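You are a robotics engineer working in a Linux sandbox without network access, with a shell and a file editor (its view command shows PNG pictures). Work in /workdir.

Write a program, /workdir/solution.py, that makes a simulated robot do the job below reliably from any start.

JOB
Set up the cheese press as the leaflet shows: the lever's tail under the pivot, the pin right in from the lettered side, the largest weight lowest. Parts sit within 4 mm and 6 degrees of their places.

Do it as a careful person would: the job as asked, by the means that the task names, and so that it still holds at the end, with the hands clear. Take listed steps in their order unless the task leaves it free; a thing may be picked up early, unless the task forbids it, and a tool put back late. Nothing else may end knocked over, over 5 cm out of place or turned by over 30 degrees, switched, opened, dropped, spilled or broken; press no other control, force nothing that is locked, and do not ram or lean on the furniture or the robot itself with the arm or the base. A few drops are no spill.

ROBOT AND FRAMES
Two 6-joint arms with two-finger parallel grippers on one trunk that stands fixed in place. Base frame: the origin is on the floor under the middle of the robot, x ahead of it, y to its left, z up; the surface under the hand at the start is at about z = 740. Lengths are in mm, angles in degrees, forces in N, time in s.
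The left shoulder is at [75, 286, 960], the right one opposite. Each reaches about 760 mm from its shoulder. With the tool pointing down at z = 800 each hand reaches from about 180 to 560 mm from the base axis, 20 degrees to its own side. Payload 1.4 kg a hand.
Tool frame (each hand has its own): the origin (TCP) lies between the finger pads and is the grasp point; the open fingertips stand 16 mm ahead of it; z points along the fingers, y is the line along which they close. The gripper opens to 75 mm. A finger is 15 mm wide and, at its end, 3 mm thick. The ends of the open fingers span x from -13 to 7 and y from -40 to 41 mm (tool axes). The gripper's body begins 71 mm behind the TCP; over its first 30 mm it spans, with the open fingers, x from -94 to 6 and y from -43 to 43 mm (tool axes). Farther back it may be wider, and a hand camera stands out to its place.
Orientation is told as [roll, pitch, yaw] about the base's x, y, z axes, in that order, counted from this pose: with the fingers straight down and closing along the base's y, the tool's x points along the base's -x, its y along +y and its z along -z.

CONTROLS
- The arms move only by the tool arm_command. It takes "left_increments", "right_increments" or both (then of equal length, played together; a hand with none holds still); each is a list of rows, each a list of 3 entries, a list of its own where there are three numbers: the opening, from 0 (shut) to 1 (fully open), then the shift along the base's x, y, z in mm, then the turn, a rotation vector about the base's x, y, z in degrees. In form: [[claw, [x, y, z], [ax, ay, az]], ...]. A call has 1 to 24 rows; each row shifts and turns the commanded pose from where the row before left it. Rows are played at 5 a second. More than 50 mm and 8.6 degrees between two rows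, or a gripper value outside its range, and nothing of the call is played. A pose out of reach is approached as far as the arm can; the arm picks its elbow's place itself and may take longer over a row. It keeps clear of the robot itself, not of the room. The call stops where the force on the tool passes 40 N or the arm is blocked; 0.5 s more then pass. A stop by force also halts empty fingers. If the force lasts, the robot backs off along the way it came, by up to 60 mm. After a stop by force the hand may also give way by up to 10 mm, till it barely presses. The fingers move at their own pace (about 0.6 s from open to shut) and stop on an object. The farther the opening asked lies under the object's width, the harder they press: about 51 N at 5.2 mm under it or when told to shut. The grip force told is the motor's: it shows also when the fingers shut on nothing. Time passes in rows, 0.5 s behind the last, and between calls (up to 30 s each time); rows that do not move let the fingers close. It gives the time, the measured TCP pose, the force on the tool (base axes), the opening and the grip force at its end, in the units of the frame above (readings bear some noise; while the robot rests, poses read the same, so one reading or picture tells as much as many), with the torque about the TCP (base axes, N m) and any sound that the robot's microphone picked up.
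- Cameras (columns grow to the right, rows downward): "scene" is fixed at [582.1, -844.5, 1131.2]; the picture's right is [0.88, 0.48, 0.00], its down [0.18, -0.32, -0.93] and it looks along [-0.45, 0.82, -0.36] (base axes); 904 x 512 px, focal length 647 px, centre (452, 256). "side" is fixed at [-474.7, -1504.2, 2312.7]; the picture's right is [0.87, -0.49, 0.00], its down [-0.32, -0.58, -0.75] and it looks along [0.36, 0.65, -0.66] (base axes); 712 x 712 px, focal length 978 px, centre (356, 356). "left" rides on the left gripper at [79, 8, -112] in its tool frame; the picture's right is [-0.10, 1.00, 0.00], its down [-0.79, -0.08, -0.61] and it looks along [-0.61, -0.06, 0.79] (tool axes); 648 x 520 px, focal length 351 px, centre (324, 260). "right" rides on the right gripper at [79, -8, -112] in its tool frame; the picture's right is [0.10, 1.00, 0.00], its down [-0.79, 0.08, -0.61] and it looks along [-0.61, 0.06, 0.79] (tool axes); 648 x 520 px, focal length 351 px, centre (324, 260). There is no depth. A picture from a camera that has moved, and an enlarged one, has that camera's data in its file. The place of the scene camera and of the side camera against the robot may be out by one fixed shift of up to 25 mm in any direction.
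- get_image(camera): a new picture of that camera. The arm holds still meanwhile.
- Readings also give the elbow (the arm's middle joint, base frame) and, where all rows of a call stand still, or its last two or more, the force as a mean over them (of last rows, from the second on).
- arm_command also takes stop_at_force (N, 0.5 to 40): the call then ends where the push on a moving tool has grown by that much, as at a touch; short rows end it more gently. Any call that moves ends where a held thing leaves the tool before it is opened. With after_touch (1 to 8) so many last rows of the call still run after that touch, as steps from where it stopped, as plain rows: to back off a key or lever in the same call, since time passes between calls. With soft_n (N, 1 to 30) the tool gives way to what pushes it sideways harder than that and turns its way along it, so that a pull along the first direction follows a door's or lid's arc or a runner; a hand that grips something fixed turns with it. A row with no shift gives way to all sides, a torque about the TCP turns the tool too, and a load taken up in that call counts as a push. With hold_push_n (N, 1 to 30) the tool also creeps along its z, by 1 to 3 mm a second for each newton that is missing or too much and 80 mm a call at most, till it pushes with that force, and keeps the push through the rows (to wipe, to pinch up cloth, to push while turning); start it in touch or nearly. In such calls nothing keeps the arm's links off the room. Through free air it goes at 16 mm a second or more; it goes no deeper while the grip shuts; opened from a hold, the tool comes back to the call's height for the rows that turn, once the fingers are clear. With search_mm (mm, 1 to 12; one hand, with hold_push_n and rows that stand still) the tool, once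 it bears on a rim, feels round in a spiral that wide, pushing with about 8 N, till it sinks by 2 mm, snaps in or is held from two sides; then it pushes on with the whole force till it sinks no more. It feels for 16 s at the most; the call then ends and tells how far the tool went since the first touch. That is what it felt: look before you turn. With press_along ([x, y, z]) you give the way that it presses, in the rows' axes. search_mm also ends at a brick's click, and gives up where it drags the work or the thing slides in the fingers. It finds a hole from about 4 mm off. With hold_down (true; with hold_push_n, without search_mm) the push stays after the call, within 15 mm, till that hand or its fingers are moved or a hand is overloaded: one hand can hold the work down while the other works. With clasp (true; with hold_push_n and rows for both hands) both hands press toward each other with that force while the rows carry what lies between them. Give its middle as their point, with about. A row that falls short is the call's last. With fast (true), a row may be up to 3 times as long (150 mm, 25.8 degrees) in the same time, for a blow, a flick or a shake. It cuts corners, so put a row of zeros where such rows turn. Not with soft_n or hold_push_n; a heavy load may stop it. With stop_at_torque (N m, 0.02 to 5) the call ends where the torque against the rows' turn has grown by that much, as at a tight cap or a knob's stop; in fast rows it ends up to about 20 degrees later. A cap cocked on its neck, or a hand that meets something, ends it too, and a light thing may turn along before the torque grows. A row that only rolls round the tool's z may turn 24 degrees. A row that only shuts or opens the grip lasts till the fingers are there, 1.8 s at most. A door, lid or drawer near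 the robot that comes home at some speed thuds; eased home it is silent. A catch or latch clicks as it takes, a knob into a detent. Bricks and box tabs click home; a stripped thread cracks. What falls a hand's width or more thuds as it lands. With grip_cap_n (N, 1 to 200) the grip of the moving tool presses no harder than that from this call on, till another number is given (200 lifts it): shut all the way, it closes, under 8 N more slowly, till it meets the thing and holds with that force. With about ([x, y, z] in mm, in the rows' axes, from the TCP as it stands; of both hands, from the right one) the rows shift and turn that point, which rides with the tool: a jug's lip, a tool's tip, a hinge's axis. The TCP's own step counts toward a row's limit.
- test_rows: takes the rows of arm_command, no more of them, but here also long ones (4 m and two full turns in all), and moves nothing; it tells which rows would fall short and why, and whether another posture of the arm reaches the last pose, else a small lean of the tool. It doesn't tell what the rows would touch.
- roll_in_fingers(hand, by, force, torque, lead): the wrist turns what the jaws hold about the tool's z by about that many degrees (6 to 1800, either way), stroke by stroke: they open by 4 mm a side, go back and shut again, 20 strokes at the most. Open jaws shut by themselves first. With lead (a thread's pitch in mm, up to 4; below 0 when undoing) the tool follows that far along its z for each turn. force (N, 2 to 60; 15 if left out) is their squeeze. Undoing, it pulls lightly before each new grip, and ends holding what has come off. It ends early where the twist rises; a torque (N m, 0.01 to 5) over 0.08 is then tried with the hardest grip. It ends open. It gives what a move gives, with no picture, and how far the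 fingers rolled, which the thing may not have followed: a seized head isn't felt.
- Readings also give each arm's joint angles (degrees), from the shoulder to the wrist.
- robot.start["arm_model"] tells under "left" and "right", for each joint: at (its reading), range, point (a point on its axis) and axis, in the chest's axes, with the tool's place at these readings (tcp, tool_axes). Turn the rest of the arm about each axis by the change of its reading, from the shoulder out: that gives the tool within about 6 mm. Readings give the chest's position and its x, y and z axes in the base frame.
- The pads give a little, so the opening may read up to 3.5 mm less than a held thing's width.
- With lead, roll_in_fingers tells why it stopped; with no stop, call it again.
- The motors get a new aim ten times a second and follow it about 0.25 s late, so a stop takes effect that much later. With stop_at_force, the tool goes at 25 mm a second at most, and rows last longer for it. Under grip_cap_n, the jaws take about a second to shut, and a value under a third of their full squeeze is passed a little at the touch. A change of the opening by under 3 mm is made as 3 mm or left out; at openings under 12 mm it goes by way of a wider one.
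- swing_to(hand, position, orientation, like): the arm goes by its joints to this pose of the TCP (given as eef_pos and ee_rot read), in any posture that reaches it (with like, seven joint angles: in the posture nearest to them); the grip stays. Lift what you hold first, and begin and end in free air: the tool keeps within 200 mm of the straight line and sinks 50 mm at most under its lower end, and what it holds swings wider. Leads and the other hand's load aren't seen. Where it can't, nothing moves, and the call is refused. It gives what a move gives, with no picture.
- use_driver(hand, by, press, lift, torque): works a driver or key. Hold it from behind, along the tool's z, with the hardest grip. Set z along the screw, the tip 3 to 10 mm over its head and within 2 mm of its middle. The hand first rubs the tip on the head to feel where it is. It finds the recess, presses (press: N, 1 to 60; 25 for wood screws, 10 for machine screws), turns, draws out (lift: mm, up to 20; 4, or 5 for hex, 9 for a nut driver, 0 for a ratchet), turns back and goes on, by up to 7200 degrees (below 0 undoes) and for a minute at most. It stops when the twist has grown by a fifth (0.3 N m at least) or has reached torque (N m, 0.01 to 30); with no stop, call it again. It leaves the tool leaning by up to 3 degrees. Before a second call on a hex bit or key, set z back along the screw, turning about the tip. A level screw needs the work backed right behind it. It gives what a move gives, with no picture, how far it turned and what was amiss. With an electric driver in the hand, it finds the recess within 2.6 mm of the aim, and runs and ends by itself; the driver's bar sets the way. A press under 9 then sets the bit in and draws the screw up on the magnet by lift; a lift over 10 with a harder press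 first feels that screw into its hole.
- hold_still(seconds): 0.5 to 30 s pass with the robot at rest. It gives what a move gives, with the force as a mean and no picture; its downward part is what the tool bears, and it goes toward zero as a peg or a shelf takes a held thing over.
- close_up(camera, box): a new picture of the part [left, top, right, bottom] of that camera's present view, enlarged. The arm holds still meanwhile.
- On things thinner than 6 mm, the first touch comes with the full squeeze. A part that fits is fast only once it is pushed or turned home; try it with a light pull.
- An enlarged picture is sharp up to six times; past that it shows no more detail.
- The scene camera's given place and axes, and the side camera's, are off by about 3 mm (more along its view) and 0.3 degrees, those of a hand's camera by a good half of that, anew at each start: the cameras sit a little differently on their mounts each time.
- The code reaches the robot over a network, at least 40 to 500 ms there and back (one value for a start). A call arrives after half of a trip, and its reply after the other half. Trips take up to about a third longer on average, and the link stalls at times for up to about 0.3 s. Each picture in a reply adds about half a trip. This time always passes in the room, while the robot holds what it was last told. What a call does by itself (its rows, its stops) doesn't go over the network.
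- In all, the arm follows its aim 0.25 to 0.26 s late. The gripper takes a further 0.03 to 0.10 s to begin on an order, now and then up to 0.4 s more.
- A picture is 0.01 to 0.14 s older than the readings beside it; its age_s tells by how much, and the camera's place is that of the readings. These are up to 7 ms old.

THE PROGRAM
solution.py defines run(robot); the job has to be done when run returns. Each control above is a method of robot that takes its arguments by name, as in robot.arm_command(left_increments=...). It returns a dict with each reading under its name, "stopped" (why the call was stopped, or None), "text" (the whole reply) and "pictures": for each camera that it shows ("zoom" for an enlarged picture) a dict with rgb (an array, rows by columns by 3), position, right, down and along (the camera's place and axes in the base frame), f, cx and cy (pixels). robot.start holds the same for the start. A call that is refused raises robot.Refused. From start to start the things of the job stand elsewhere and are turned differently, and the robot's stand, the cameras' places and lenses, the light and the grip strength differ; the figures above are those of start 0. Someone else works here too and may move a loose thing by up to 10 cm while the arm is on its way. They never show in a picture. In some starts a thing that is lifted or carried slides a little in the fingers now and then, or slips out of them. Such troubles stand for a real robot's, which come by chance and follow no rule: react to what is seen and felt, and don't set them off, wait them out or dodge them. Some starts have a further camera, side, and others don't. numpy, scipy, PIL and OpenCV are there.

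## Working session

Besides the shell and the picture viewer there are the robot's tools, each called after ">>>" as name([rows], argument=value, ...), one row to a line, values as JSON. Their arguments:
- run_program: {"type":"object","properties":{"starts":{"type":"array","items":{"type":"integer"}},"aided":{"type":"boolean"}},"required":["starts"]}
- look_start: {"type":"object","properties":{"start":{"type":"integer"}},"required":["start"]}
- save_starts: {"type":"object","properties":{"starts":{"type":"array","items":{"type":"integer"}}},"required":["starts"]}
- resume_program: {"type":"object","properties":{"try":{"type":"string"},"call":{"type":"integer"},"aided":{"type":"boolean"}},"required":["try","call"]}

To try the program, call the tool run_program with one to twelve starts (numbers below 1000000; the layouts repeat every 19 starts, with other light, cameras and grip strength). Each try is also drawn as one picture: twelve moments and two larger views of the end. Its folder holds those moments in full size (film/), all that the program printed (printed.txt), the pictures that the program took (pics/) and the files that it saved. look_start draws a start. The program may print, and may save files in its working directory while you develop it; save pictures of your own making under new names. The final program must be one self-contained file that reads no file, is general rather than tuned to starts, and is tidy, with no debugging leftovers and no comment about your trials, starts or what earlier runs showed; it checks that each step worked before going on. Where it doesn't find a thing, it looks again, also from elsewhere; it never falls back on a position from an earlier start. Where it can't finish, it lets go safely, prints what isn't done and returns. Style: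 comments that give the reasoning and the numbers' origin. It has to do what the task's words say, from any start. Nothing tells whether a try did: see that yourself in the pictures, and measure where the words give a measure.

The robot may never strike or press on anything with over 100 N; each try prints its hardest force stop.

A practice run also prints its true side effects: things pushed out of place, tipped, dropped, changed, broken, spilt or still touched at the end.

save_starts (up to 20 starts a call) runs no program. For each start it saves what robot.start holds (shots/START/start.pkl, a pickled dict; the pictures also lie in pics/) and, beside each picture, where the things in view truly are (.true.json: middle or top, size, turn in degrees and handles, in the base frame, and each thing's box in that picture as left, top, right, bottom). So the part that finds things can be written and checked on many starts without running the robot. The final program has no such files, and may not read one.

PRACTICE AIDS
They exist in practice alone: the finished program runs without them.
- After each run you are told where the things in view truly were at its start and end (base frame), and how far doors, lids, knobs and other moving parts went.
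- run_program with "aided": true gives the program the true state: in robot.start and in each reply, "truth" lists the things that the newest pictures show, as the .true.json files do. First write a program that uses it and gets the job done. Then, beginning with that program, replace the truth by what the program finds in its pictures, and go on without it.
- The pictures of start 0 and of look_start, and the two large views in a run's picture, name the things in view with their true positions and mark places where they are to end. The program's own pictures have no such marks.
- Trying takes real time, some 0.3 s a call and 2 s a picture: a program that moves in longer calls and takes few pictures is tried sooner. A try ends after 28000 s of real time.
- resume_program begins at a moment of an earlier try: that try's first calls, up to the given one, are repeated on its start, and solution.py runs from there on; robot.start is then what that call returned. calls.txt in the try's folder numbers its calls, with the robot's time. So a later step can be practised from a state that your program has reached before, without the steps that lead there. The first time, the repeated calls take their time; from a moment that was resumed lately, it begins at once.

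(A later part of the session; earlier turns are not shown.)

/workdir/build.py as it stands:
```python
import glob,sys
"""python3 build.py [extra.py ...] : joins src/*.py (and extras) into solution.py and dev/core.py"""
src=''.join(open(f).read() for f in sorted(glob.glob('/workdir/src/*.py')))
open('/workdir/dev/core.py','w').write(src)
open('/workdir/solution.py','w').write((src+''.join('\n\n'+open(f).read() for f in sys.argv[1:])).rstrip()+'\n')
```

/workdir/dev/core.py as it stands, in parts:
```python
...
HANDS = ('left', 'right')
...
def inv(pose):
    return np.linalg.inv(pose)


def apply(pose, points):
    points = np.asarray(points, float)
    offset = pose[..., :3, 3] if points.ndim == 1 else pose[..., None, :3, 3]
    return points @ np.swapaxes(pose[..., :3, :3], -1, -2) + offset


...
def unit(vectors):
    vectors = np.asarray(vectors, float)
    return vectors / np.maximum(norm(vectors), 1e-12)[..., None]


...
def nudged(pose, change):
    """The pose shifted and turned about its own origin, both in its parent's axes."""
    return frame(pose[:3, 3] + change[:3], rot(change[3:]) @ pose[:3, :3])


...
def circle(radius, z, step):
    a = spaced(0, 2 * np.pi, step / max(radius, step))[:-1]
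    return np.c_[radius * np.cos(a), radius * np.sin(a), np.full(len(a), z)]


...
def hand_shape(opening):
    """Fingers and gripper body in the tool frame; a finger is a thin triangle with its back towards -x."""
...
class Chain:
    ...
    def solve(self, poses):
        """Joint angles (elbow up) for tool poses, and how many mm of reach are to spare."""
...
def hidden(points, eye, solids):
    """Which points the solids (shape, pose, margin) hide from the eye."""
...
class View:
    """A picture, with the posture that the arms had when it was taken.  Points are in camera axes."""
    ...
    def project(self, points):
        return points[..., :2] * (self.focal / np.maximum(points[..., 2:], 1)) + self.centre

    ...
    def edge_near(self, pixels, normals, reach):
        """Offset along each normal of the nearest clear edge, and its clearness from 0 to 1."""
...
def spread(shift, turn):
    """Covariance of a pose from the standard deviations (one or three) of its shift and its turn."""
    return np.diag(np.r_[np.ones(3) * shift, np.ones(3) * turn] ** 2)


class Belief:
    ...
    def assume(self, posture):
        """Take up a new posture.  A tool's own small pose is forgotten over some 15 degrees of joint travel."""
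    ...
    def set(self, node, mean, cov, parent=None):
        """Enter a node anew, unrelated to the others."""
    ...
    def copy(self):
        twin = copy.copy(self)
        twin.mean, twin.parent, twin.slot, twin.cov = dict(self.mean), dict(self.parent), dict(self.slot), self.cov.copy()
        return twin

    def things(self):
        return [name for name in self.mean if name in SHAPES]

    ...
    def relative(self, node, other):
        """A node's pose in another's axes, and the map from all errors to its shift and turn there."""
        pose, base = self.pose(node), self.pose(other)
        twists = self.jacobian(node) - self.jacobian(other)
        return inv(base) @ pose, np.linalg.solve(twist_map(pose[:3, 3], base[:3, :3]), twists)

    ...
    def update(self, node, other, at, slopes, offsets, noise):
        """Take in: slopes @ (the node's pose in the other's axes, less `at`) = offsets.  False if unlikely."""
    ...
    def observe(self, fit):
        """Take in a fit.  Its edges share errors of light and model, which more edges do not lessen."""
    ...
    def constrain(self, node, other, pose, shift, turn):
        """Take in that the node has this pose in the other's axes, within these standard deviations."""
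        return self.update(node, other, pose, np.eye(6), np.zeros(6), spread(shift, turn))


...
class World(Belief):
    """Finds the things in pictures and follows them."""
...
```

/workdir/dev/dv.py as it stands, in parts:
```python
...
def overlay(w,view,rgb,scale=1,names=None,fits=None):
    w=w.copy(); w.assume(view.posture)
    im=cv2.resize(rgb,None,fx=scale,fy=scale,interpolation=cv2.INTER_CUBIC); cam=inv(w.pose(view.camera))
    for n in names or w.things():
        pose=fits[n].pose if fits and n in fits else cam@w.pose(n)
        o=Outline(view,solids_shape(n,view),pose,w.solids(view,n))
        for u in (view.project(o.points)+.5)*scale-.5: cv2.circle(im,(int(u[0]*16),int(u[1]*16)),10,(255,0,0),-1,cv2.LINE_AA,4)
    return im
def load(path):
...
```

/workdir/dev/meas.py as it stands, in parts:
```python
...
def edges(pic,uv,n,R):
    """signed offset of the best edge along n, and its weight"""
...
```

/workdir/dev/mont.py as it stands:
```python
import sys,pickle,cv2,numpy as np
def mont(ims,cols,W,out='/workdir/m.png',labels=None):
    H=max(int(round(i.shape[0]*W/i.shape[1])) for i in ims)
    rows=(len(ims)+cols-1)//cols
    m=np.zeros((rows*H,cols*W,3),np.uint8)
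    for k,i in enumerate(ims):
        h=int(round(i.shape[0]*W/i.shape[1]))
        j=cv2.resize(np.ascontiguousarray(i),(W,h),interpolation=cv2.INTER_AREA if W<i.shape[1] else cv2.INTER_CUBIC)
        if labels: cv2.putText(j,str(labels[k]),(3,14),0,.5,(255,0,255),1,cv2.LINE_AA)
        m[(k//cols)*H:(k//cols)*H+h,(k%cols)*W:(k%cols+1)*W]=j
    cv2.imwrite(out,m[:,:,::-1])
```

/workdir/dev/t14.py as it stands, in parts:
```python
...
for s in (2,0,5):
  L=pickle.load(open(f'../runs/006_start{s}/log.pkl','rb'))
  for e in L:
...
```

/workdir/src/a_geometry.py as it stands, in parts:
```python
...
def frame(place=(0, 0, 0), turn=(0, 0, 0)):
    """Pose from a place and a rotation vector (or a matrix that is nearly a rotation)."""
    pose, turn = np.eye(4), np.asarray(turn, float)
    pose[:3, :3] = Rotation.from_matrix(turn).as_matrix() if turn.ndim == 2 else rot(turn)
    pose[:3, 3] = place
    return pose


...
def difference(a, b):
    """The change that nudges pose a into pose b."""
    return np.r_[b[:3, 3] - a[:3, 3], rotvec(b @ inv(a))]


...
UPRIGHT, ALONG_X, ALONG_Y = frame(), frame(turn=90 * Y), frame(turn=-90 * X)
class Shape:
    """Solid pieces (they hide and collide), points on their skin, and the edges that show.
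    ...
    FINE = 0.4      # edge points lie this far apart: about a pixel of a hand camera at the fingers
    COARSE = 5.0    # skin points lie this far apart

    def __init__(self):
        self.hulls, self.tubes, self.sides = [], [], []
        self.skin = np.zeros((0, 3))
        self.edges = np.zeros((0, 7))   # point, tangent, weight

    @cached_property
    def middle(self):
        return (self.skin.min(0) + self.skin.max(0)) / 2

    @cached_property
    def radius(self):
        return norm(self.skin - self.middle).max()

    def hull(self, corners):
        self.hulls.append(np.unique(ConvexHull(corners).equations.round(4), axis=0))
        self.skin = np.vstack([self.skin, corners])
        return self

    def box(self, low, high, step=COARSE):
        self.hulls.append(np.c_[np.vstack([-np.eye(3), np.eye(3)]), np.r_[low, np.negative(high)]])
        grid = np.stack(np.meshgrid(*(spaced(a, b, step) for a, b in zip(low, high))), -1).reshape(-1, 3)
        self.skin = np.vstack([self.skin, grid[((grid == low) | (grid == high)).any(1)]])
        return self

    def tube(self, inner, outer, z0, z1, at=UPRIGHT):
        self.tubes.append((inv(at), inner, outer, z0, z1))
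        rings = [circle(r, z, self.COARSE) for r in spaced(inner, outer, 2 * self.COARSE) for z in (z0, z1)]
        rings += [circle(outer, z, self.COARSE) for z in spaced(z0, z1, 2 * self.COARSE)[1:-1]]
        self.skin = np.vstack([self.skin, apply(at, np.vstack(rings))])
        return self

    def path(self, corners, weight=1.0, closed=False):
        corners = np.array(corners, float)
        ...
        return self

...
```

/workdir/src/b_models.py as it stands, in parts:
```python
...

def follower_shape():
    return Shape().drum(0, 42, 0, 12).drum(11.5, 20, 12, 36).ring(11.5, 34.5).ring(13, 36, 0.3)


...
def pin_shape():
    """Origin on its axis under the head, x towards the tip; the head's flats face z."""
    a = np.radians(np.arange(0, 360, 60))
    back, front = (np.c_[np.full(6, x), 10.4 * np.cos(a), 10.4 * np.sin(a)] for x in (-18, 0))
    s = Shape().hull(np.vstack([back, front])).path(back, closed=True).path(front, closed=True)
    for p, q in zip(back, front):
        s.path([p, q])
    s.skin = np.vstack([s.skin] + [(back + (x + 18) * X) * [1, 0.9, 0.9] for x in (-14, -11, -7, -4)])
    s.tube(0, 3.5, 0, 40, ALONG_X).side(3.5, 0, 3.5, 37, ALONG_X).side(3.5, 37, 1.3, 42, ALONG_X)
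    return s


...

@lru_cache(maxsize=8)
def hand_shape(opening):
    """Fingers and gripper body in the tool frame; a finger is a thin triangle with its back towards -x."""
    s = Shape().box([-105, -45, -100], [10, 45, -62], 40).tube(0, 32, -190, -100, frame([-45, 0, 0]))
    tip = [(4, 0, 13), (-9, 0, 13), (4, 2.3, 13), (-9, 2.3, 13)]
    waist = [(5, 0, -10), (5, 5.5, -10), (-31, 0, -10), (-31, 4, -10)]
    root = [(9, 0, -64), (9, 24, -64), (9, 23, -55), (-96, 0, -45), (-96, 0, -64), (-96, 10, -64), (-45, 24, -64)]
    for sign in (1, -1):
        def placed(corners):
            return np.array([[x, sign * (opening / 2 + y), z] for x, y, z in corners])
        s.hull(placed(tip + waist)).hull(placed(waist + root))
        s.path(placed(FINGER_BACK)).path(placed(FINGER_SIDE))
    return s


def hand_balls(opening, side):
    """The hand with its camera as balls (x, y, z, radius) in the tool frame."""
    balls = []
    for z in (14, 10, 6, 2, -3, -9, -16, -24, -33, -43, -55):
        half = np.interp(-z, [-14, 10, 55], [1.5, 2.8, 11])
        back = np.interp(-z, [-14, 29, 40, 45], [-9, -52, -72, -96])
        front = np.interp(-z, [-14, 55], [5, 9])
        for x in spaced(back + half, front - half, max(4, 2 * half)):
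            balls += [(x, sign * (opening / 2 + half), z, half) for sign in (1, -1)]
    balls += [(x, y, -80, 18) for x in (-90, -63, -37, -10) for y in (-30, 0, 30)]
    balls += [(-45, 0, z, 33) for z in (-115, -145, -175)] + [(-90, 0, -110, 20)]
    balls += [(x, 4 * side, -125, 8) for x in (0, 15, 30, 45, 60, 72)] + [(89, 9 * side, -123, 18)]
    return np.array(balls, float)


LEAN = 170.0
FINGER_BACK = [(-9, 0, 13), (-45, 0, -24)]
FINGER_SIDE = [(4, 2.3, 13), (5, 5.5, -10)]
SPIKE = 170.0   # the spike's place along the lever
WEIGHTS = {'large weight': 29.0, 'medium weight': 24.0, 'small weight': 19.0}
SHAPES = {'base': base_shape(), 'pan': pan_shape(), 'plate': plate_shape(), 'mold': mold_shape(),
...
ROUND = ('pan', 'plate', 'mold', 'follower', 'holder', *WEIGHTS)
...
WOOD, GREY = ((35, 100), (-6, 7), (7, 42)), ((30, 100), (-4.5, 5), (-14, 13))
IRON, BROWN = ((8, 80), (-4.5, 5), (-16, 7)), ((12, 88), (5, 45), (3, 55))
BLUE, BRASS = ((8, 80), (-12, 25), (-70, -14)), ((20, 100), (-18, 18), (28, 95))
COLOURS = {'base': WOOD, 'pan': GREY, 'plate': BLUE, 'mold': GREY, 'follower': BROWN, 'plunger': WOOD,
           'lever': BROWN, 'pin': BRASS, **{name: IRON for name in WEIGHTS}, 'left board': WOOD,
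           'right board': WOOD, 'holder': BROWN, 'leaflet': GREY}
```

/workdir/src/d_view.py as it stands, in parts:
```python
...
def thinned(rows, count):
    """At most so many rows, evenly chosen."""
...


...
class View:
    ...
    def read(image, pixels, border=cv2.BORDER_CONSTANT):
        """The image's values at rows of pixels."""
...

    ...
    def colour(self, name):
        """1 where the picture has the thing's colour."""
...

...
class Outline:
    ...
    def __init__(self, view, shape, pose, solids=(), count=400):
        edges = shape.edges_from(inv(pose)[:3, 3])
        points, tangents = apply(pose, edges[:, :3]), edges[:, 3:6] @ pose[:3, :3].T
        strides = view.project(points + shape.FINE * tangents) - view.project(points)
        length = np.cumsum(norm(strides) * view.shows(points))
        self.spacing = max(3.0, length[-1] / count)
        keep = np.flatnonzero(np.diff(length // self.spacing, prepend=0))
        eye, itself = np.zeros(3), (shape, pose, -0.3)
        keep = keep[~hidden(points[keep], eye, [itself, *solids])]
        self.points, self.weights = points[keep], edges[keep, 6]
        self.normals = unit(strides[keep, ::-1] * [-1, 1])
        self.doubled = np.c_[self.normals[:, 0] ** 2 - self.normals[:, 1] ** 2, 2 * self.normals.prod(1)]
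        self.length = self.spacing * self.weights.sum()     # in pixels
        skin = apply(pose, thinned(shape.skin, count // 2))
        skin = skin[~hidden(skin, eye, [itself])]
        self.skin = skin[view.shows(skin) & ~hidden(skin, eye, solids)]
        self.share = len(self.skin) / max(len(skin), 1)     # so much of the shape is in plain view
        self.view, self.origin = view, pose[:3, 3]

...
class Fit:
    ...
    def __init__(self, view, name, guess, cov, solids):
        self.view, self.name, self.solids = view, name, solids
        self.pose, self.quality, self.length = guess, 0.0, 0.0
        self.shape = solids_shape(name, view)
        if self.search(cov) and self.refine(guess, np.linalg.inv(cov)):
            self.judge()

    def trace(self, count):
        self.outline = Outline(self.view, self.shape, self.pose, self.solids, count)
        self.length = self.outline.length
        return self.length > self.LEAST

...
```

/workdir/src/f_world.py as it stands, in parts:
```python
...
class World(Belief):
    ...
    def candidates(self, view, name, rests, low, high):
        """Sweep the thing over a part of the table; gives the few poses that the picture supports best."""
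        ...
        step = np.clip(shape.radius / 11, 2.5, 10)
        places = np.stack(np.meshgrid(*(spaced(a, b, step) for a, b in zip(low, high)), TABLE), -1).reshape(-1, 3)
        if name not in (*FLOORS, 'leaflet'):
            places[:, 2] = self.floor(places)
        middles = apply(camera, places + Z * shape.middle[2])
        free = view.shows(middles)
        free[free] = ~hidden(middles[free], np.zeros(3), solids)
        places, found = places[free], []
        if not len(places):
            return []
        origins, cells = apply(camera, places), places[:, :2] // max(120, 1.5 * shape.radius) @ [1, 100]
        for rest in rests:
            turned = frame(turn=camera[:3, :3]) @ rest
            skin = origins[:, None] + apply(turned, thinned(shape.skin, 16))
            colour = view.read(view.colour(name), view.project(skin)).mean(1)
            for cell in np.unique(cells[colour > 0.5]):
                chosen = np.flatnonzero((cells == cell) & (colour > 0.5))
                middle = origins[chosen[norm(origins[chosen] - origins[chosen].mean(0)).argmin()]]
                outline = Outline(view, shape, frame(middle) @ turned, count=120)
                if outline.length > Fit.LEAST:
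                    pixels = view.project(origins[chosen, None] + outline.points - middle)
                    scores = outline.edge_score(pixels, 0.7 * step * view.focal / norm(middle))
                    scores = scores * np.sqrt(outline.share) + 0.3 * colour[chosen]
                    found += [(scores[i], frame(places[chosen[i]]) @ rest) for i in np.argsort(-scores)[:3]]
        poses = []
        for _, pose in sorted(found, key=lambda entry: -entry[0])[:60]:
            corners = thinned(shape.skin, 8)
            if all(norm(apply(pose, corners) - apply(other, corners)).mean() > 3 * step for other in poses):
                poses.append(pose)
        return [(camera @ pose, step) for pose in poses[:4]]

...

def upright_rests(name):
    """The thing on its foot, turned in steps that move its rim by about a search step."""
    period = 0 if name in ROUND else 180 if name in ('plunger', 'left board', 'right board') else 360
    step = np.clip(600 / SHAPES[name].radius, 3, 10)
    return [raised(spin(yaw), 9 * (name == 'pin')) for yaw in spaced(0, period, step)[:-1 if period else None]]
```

View /workdir/m.png

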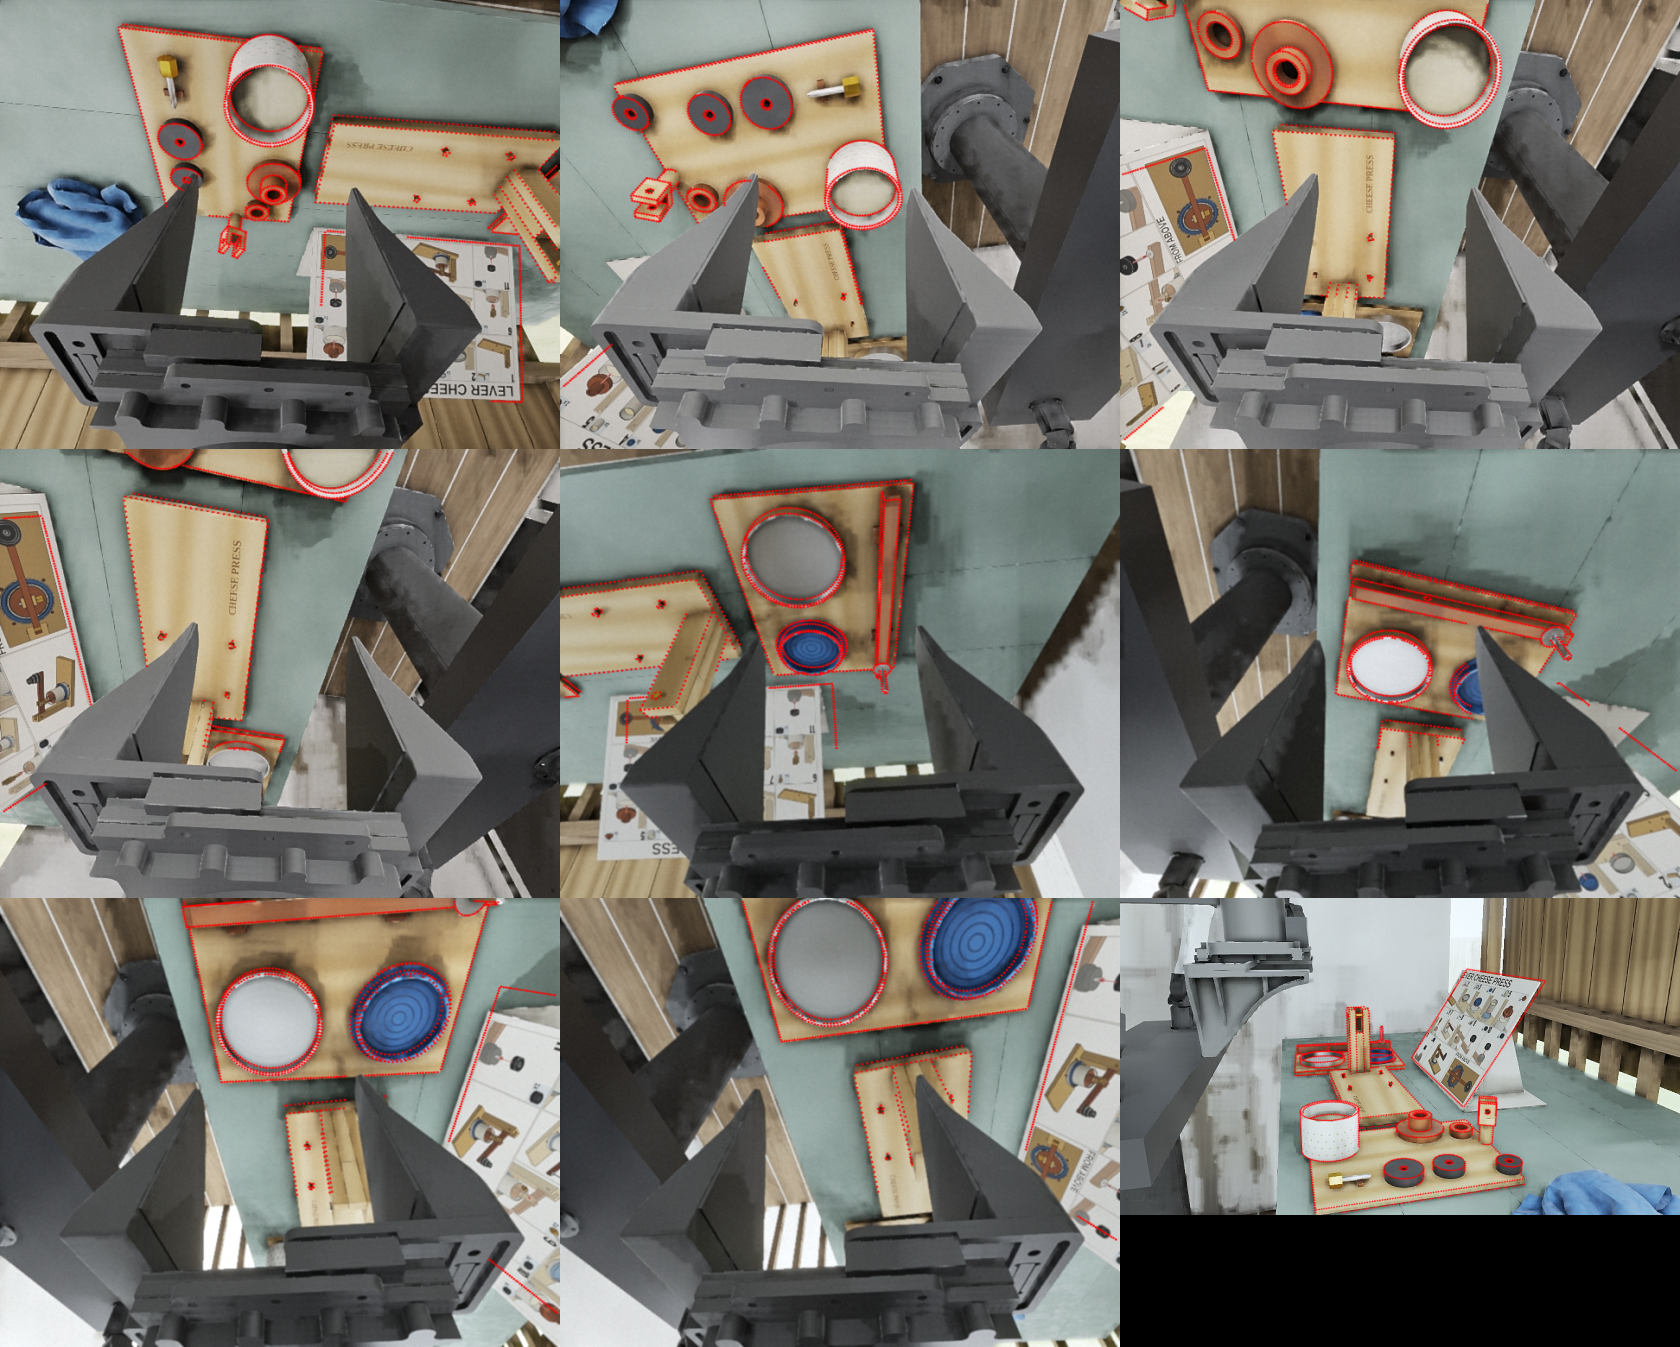

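```bash
cd /workdir/dev; cat > t16.py <<'EOF'
from dv import *
# median image of the hand in the start pictures (fingers are in the same place in all)
ims={h:[] for h in HANDS}
for s in range(19):
    st=pickle.load(open(f'../shots/{s}/start.pkl','rb'))
    for h in HANDS: ims[h].append((st['pictures'][h],st))
print([ (p['f'],p['cx'],p['cy'],p['rgb'].shape) for p,_ in ims['left'][:6]])
out=[]
for h,k in (('left',0),('right',2),('left',7),('right',9)):
    p,st=ims[h][k]; w=World(st); v=View(h,p,w.posture)
    im=cv2.resize(cv2.convertScaleAbs(p['rgb'],alpha=1.5),None,fx=2,fy=2,interpolation=cv2.INTER_CUBIC)
    T=inv(w.mean[h+' camera']); sh=hand_shape(st[h+'_opening'])
    uv=np.stack(np.meshgrid(np.arange(0,1296,2),np.arange(0,1040,2)),-1).reshape(-1,2)/2
    pts=np.c_[(uv-v.centre)/v.focal,np.ones(len(uv))]*600
    m=hidden(pts,np.zeros(3),[(sh,T,0)]).reshape(520,648).astype(np.uint8); m=cv2.resize(m,None,fx=2,fy=2,interpolation=0)
    e=cv2.morphologyEx(m,cv2.MORPH_GRADIENT,np.ones((2,2),np.uint8))>0; im[e]=(255,0,0)
    for u in (v.project(apply(T,sh.edges[::6,:3]))+.5)*2-.5: cv2.circle(im,(int(u[0]),int(u[1])),1,(0,255,0),-1)
    out.append(im[360:900,40:1260])
mont(out[:3],1,1220)
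EOF
python3 t16.py
```

```text
[(351.0, 324.0, 260.0, (520, 648, 3)), (351.0, 324.0, 260.0, (520, 648, 3)), (351.0, 324.0, 260.0, (520, 648, 3)), (351.0, 324.0, 260.0, (520, 648, 3)), (351.0, 324.0, 260.0, (520, 648, 3)), (351.0, 324.0, 260.0, (520, 648, 3))]
```

View /workdir/m.png

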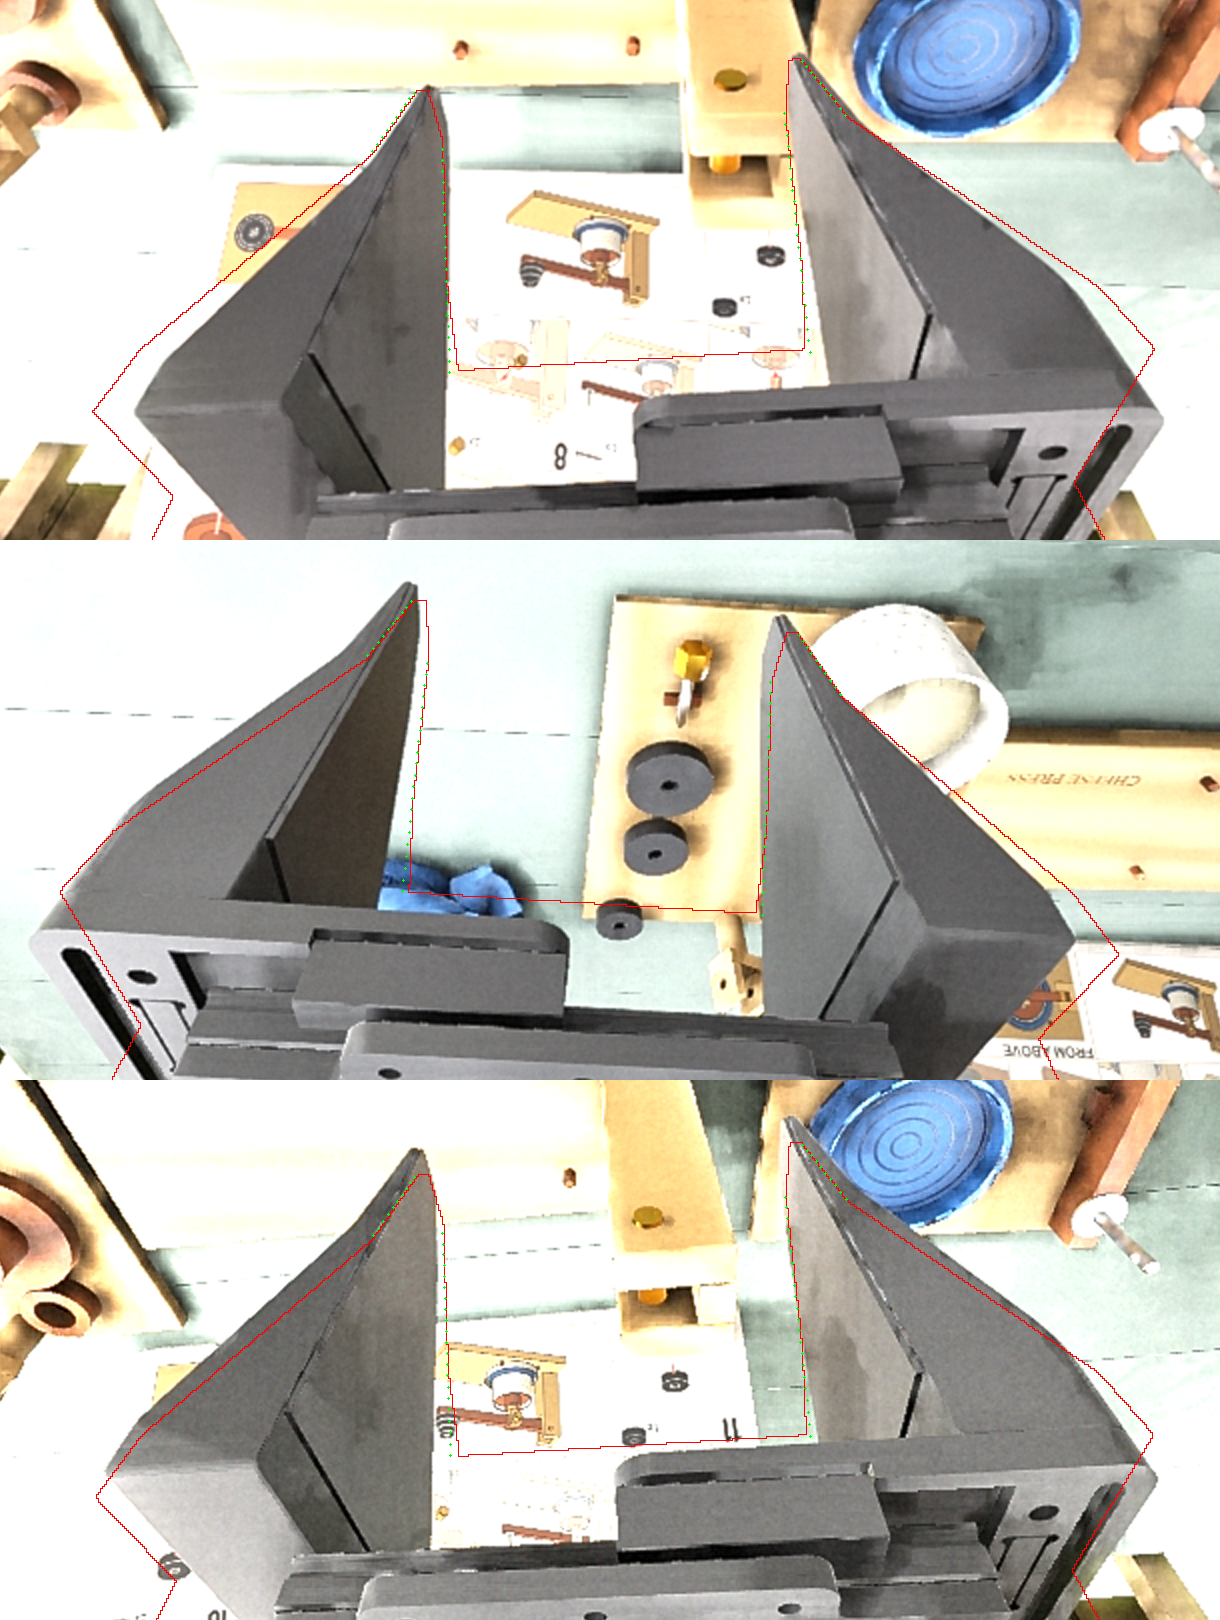

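```bash
cd /workdir/dev; cat > t17.py <<'EOF'
from dv import *
np.set_printoptions(suppress=True,linewidth=200)
D=[]
for s in range(19):
    st=pickle.load(open(f'../shots/{s}/start.pkl','rb')); w=World(st)
    for h in HANDS: D.append([View(h,st['pictures'][h],w.posture),w.mean[h+' camera'],np.zeros(6),st['pictures'][h]['rgb']])
zb=np.array([0,-12,-24,-36.]); zs=np.array([-8,-16,-32,-48.])
p=np.r_[15,-10,-22,-33,-45,-62, 2.3,5.5,8,14,20]
def pts(p):
    back=np.vstack([[4,0,p[0]],[p[1],0,p[0]],np.c_[p[2:6],0*zb,zb]]); side=np.vstack([[4,p[6],p[0]-2],np.c_[np.interp(-zs,[-13,55],[4,9]),p[7:],zs]])
    P=[];T=[]
    for g in (1,-1):
        for line in (back,side):
            l=(line+[0,37.5,0])*[1,g,1]
            for a,b in zip(l,l[1:]):
                t=np.linspace(.1,.9,6)[:,None]; P.append(a+t*(b-a)); T.append(np.tile(unit(b-a),(6,1)))
    return np.vstack(P),np.vstack(T)
def uvs(d,p,m): return d[0].project(apply(inv(nudged(d[1],m)),pts(p)[0]))
for reach in (10,8,6,5,4,3,3,2.5,2.5):
    n=len(p); N=n+6*len(D); H=np.zeros((N,N)); g=np.zeros(N); res=[]
    for k,d in enumerate(D):
        P,T=pts(p); uv=uvs(d,p,d[2]); nn=unit((d[0].project(apply(inv(nudged(d[1],d[2])),P+.1*T))-uv)[:,::-1]*[-1,1])
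        off,c=d[0].edge_near(uv,nn,reach); wt=c/(1+(2.5*off/reach)**2)**2*.5*(uv[:,1]<385)
        J=np.zeros((len(uv),N))
        for i in range(n): J[:,i]=((uvs(d,p+np.eye(n)[i]*.01,d[2])-uv)*nn).sum(1)/.01
        for i in range(6): J[:,n+6*k+i]=((uvs(d,p,d[2]+np.eye(6)[i]*.01)-uv)*nn).sum(1)/.01
        H+=J.T@(wt[:,None]*J); g+=J.T@(wt*off); s=slice(n+6*k,n+6*k+6); pr=np.linalg.inv(spread(2,.3)); H[s,s]+=pr; g[s]-=pr@d[2]; res.append(np.c_[off,wt])
    x=np.linalg.solve(H+np.eye(N)*1e-3,g); p+=x[:n]
    for k,d in enumerate(D): d[2]=d[2]+x[n+6*k:n+6*k+6]
    r=np.vstack(res); print(reach,p.round(1),'rms %.2f w %.2f'%(np.sqrt((r[:,0]**2*r[:,1]).sum()/r[:,1].sum()),r[:,1].mean()*2))
M=np.array([d[2] for d in D]); print(M.mean(0).round(2),M.std(0).round(2),np.abs(M).max(0).round(1))
out=[]
for d in D[:2]:
    im=cv2.resize(cv2.convertScaleAbs(d[3],alpha=1.3),None,fx=3,fy=3,interpolation=cv2.INTER_CUBIC)
    for u in (uvs(d,p,d[2])+.5)*3-.5: cv2.circle(im,(int(u[0]+.5),int(u[1]+.5)),1,(255,0,0),-1)
    out.append(im[560:1150,200:1800])
mont(out,1,1300)
EOF
python3 t17.py
```

```text
10 [ 15.3  -8.1 -20.7 -29.4 -39.7 -54.9   2.9   6.4   8.6  14.3  19.8] rms 2.37 w 0.39
8 [ 16.   -6.9 -20.3 -28.1 -36.  -49.1   3.6   6.6   8.6  14.1  19.5] rms 1.34 w 0.56
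6 [ 16.3  -6.8 -20.5 -28.  -35.6 -44.9   3.6   6.1   8.   13.5  18.9] rms 0.71 w 0.69
5 [ 16.2  -6.9 -20.5 -28.  -35.6 -43.5   3.4   5.8   7.6  13.1  18.4] rms 0.46 w 0.76
4 [ 15.9  -7.  -20.4 -27.9 -35.5 -43.4   3.3   5.7   7.3  12.8  18.1] rms 0.33 w 0.78
3 [ 15.7  -6.9 -20.4 -27.8 -35.4 -43.4   3.2   5.6   7.1  12.6  17.9] rms 0.27 w 0.77
3 [ 15.6  -6.9 -20.3 -27.8 -35.4 -43.4   3.2   5.6   7.   12.5  17.8] rms 0.26 w 0.78
2.5 [ 15.5  -6.9 -20.3 -27.8 -35.4 -43.3   3.2   5.6   7.   12.5  17.8] rms 0.23 w 0.76
2.5 [ 15.5  -6.9 -20.3 -27.7 -35.4 -43.3   3.2   5.6   7.   12.5  17.8] rms 0.23 w 0.76
[-1.26  0.07 -0.33 -0.01 -0.07 -0.01] [1.59 1.05 1.97 0.15 0.09 0.12] [3.8 2.3 4.9 0.3 0.3 0.2]
```

View /workdir/m.png

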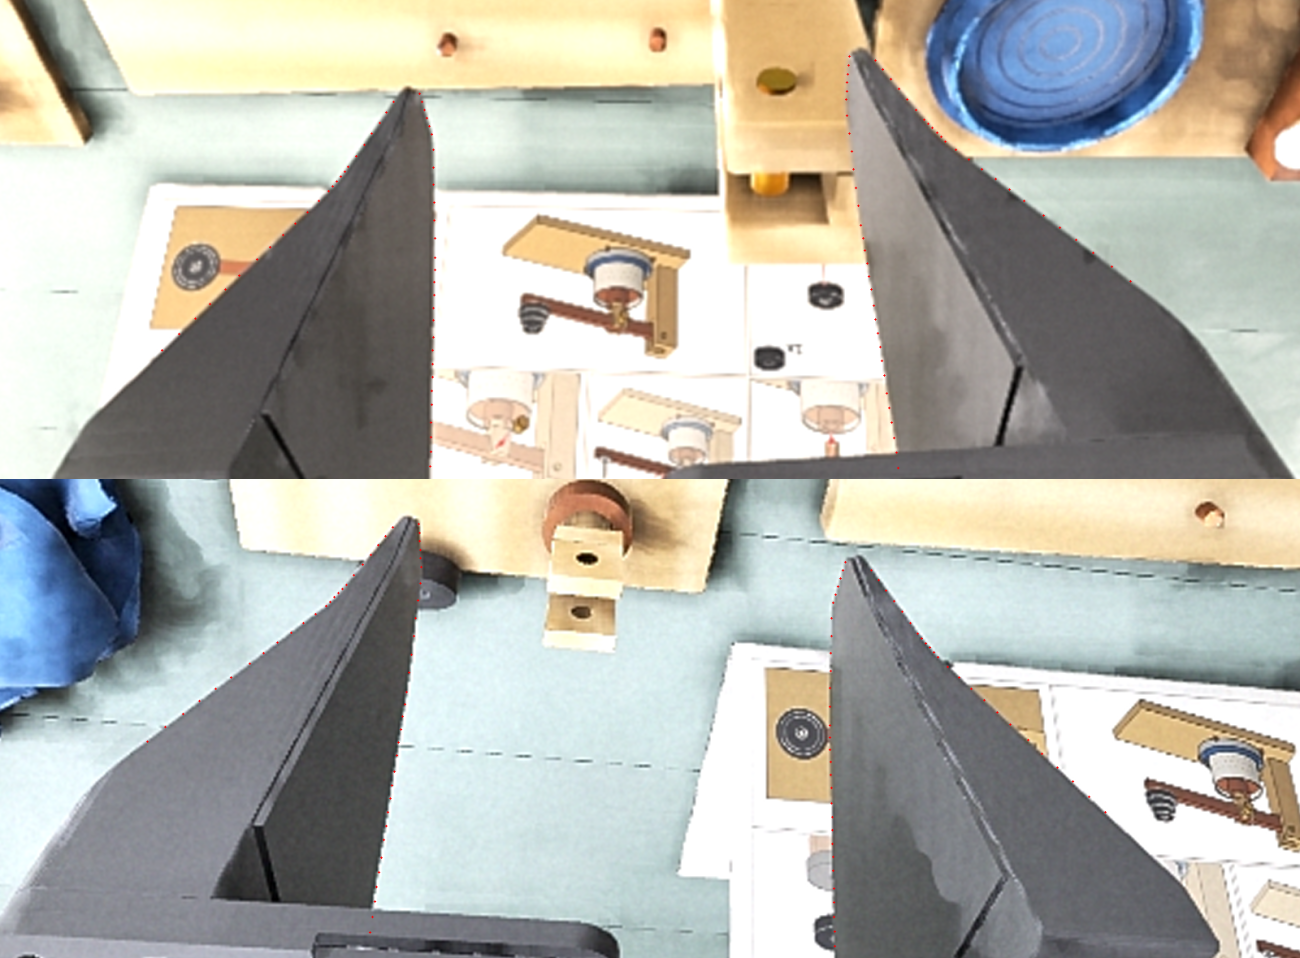

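```bash
cd /workdir; python3 - <<'EOF'
p='/workdir/src/b_models.py'; s=open(p).read()
a=s.index("@lru_cache(maxsize=8)"); b=s.index("def hand_balls")
s=s[:a]+'''@lru_cache(maxsize=8)
def hand_shape(opening):
    """What the hand hides and shows, in the tool frame; a finger is a thin triangle with its back towards -x."""
    s = Shape().box([-100, -45, -100], [10, 45, -64], 40).tube(0, 32, -190, -100, frame([-45, 0, 0]))
    back = [(5.3, 0, 15.8), (-5.6, 0, 15.8), (-19, 0, 0.3), (-29.2, 0, -16), (-42, 0, -35.7)]
    side = [(5.3, 3.2, 13.8), (6.8, 5.6, -7.7), (7.4, 7, -15.7), (9.8, 17.8, -47.7)]
    waist = [back[3], side[2], (7.4, 0, -16), (-29.2, 3, -16)]
    root = [(10, 0, -64), (10, 22.5, -62), (-60, 0, -64), (-60, 22, -64)]
    for sign in (1, -1):
        tip, middle, end, back_edge, side_edge = ((np.array(corners) + Y * opening / 2) * [1, sign, 1]
                                                  for corners in (back[:3] + side[:2], waist, root, back, side))
        s.hull(np.vstack([tip, middle])).hull(np.vstack([middle, end])).path(back_edge).path(side_edge)
    return s


'''+s[b:]
s=s.replace("FINGER_BACK = [(-9, 0, 13), (-45, 0, -24)]\nFINGER_SIDE = [(4, 2.3, 13), (5, 5.5, -10)]\n","")
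s=s.replace("'holder': BROWN, 'leaflet': GREY}","'holder': BROWN, 'leaflet': GREY, 'left': ANY, 'right': ANY}")
s=s.replace("COLOURS = {","ANY = ((0, 100), (-128, 128), (-128, 128))\nCOLOURS = {")
s=s.replace('''    s.tube(0, 3.5, 0, 40, ALONG_X).side(3.5, 0, 3.5, 37, ALONG_X).side(3.5, 37, 1.3, 42, ALONG_X)
    return s
''','''    s.paint = s.skin[12:]   # the shank is of steel
    return s.tube(0, 3.5, 0, 40, ALONG_X).side(3.5, 0, 3.5, 37, ALONG_X).side(3.5, 37, 1.3, 42, ALONG_X)
''').replace("* [1, 0.9, 0.9] for x in (-14, -11, -7, -4)])","* [1, 0.99, 0.99] for x in (-15, -12, -9, -6, -3)])")
open(p,'w').write(s)
p='/workdir/src/a_geometry.py'; s=open(p).read()
s=s.replace('''    def hull(self, corners):
''','''    @cached_property
    def paint(self):
        """Points that have the thing's colour."""
        return self.skin

    def hull(self, corners):
''')
open(p,'w').write(s)
p='/workdir/src/d_view.py'; s=open(p).read()
s=s.replace("thinned(shape.skin, count // 2)","thinned(shape.paint, count // 2)")
open(p,'w').write(s)
p='/workdir/src/f_world.py'; s=open(p).read()
s=s.replace("apply(turned, thinned(shape.skin, 16))","apply(turned, thinned(shape.paint, 16))")
a=s.index("        return [(camera @ pose, step) for pose in poses[:4]]"); b=s.index("def upright_rests")
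s=s[:a]+'''        return poses[:4], step

    def find(self, name, views, rests, doubt, low=(120, -640), high=(820, 640)):
        """Search the pictures for a thing and enter it where it fits best.

        Doubt is the standard deviation of its height and of its tilt from one of the rests.
        """
        best, merit = None, 0
        for view in views:
            self.assume(view.posture)
            poses, step = self.candidates(view, name, rests, low, high)
            for pose in poses:
                twin = self.copy()
                twin.set(name, pose, spread([100, 100, doubt[0]], [doubt[1], doubt[1], 8]))
                # Where it lies in the picture is known to a step, however far off the camera may be.
                twin.constrain(name, view.camera, twin.relative(name, view.camera)[0], [step, step, 3 * step], 90)
                fit = twin.fit(view, name)
                if (fit.quality - self.GOOD) * (fit.share - 0.3) > merit and fit.share > 0.3 and twin.observe(fit):
                    best, merit = twin, (fit.quality - self.GOOD) * (fit.share - 0.3)
                    best.found = fit
            if merit > 0.12:
                break
        if best:
            vars(self).update(vars(best))
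        return best is not None


'''+s[b:]
s=s.replace("""        if not len(places):
            return []
""","""        if not len(places):
            return [], step
""")
open(p,'w').write(s)
p='/workdir/src/d_view.py'; s=open(p).read()
s=s.replace("self.pose, self.quality, self.length = guess, 0.0, 0.0","self.pose, self.quality = guess, 0.0").replace("        self.length = self.outline.length\n","        self.length, self.share = self.outline.length, self.outline.share\n")
open(p,'w').write(s)
EOF
python3 build.py; cd dev; cat > t15.py <<'EOF'
from dv import *
verbose=len(sys.argv)==2
def one(s):
  w,V,S,P=load(f'../runs/006_start{s}/log.pkl')
  R,L=V[:4],V[4:8]; out=[]
  def go(n,views,doubt,**k):
    t=time.time(); ok=w.find(n,views,upright_rests(n),doubt,**k)
    if not ok: print(s,n,'NOT FOUND %.1fs'%(time.time()-t)); return
    f=w.found; d=difference(P[n],w.pose(n)) if n in P else np.zeros(6)
    if verbose: print(f'{n:14s} view {V.index(f.view)} q {f.quality:.2f} e {f.edges:.2f} a {f.aligned:.2f} c {f.colour:.2f} len {f.length:.0f} sh {f.outline.share:.2f} chi {w.surprise:.0f} err',d.round(0),'%.1fs'%(time.time()-t))
    return ok
  def study(views,pr=False):
    for v in views:
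        t=time.time(); F=w.study(v)
        if pr: print(V.index(v),' '.join(f"{n[:7]}:{f.quality:.2f}{'' if f.taken else '!'}" for n,f in F.items()),'%.1fs'%(time.time()-t))
  t0=time.time()
  for v in V[:8]:
    w.assume(v.posture); h=v.camera.split()[0]; f=w.fit(v,h); ok=f.quality>.5 and w.observe(f)
    if verbose or not ok: print('%.2f'%f.quality,ok,end=' ')
  for n,v in (('mold',R),('follower',R),('pan',L),('plate',L)): go(n,v,(8,3))
  study(V[:8])
  go('base',R[::-1]+L,(.5,.1)); go('right board',R,(.5,.1),high=(820,0)); go('left board',L,(.5,.1),low=(120,0)); study(V[:8])
  for n in ('large weight','medium weight','small weight','pin','plunger','holder'): go(n,R,(2,2))
  go('lever',L,(2,2))
  study(V,verbose)
  D={n:difference(P[n],w.pose(n)) for n in w.things() if n in P}; m=np.median(list(D.values()),0)*[1,1,0,0,0,0]
  for n,d in D.items():
    d=d-m; d[5]=0 if n in ROUND else (d[5]+90)%180-90 if n in('plunger','left board','right board') else d[5]
    if verbose or np.abs(d[:3]).max()>3 or np.abs(d[3:]).max()>3: out.append(f'{n} {d.round(1)}')
  print(s,'shift',m[:2].round(1),'%.0fs'%(time.time()-t0),'; '.join(out))
  for v in V: v.cache={}
  w.found=None
  pickle.dump((w,V,P,m),open(f'/tmp/w{s}.pkl','wb'))
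  if verbose: mont([overlay(w,v,v.rgb) for v in V],3,560)
np.set_printoptions(suppress=True)
for s in sys.argv[1:]: one(s)
EOF
export OMP_NUM_THREADS=1 OPENBLAS_NUM_THREADS=1; (python3 t15.py 0 1 2 3 5 6 > /tmp/a.txt 2>&1 &  python3 t15.py 8 10 11 15 17 18 > /tmp/b.txt 2>&1; wait); cat /tmp/a.txt /tmp/b.txt
```

```text
0 small weight NOT FOUND 2.1s
0 pin NOT FOUND 2.8s
0 holder NOT FOUND 1.9s
0 shift [ 0.1 -0.6] 31s left board [39.2 39.7  0.2 -0.1  0.3 90. ]
1 pin NOT FOUND 3.7s
1 holder NOT FOUND 2.1s
1 shift [0.  0.6] 39s left board [-298.8 -115.2   -0.     0.    -0.    89.9]
2 shift [1.7 1.7] 33s lever [-4.8 -1.   1.3 -0.3 -0.4  0.1]
3 pin NOT FOUND 3.5s
3 shift [-0.1 -0.5] 37s mold [-1.3 -1.3  2.  -3.1 -1.7  0. ]
5 pin NOT FOUND 3.6s
5 shift [-0.6 -1.9] 41s plate [ 0.1  1.3 -1.   2.3 -8.9  0. ]
6 pin NOT FOUND 2.7s
6 shift [-1.5 -1.5] 35s pan [ 3.2  1.1 -0.8 -0.   0.1  0. ]; plate [ 3.5  0.5 -0.8 -0.3  0.4  0. ]; left board [ 3.   1.3 -0.8  0.1  0.2 -0.6]; lever [ 4.2  1.3  0.5 -0.1  0.5 -0.5]
8 pin NOT FOUND 2.6s
8 shift [-1.7 -0.6] 34s 
10 pin NOT FOUND 4.2s
10 holder NOT FOUND 2.0s
10 shift [ 1.1 -1.6] 39s 
11 pin NOT FOUND 2.6s
11 shift [-0.7  0.5] 31s 
15 pin NOT FOUND 3.7s
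15 shift [1.5 1.9] 29s lever [-3.4  0.2  1.  -0.5 -0.6 -0.2]
17 left board NOT FOUND 1.2s
17 pin NOT FOUND 3.6s
17 shift [2.1 0.9] 33s mold [ 0.7 -1.7  1.  -3.3 -0.3  0. ]; lever [ 0.5  0.4 -3.4 -0.2 -0.6  0.5]
18 pin NOT FOUND 3.3s
18 shift [-0.7 -1.3] 31s 
```

```bash
cd /workdir/dev; cat > t18.py <<'EOF'
from dv import *
np.set_printoptions(suppress=True)
ims=[]
for s in (0,1,3,5,6,8,10,17):
    w,V,P,m=pickle.load(open(f'/tmp/w{s}.pkl','rb'))
    w.set('pin',frame(m[:3])@P['pin'],spread([2,2,1],2))
    for v in V[:2]:
        w.assume(v.posture); f=w.fit(v,'pin')
        if f.quality==0: continue
        px=v.project(f.outline.skin); lab=v.read(v.lab,px[None])[0]
        print(s,'q %.2f e %.2f a %.2f c %.2f sh %.2f'%(f.quality,f.edges,f.aligned,f.colour,f.share),np.percentile(lab,[15,50,85],axis=0).T.round().astype(int).tolist())
        c=v.project(f.pose[:3,3]).astype(int); im=overlay(w,v,v.rgb,4,['pin'],{'pin':f})
        ims.append(im[max(0,c[1]*4-150):c[1]*4+150,max(0,c[0]*4-180):c[0]*4+180])
for s,k in ((3,0),(3,1),(17,0),(17,2)):
    w,V,P,m=pickle.load(open(f'/tmp/w{s}.pkl','rb')); v=V[k]; w.assume(v.posture)
    c=v.project(apply(w.relative('mold',v.camera)[0],[0,0,40])).astype(int); im=overlay(w,v,v.rgb,4,['mold'])
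    ims.append(im[max(0,c[1]*4-330):c[1]*4+330,max(0,c[0]*4-330):c[0]*4+330])
mont(ims[:4]+ims[-4:],4,420)
EOF
python3 t18.py
```

```text
0 q 0.75 e 0.78 a 0.72 c 0.95 sh 1.00 [[53, 56, 72], [-4, 3, 6], [34, 42, 49]]
1 q 0.66 e 0.66 a 0.66 c 0.98 sh 1.00 [[37, 47, 51], [7, 8, 11], [36, 41, 49]]
1 q 0.77 e 0.77 a 0.76 c 1.00 sh 1.00 [[41, 52, 65], [-4, 1, 5], [35, 40, 49]]
3 q 0.64 e 0.61 a 0.67 c 0.88 sh 1.00 [[41, 67, 80], [-6, 0, 6], [34, 37, 55]]
3 q 0.75 e 0.78 a 0.72 c 1.00 sh 1.00 [[47, 61, 67], [-1, 5, 9], [35, 48, 56]]
5 q 0.66 e 0.63 a 0.70 c 1.00 sh 1.00 [[45, 56, 69], [-1, 5, 10], [35, 42, 53]]
5 q 0.72 e 0.73 a 0.70 c 0.74 sh 0.70 [[66, 83, 85], [-2, -1, 1], [27, 34, 43]]
6 q 0.69 e 0.71 a 0.67 c 1.00 sh 1.00 [[50, 60, 66], [3, 7, 9], [41, 47, 58]]
6 q 0.78 e 0.82 a 0.75 c 0.92 sh 1.00 [[48, 66, 80], [-2, 1, 5], [31, 39, 43]]
8 q 0.74 e 0.74 a 0.74 c 0.79 sh 1.00 [[45, 55, 63], [-3, 2, 5], [26, 37, 49]]
10 q 0.61 e 0.58 a 0.65 c 0.89 sh 1.00 [[28, 41, 46], [9, 11, 11], [30, 38, 44]]
10 q 0.74 e 0.75 a 0.73 c 1.00 sh 1.00 [[33, 52, 67], [-4, 2, 6], [31, 39, 52]]
17 q 0.73 e 0.72 a 0.73 c 1.00 sh 1.00 [[46, 55, 67], [6, 8, 11], [36, 45, 56]]
```

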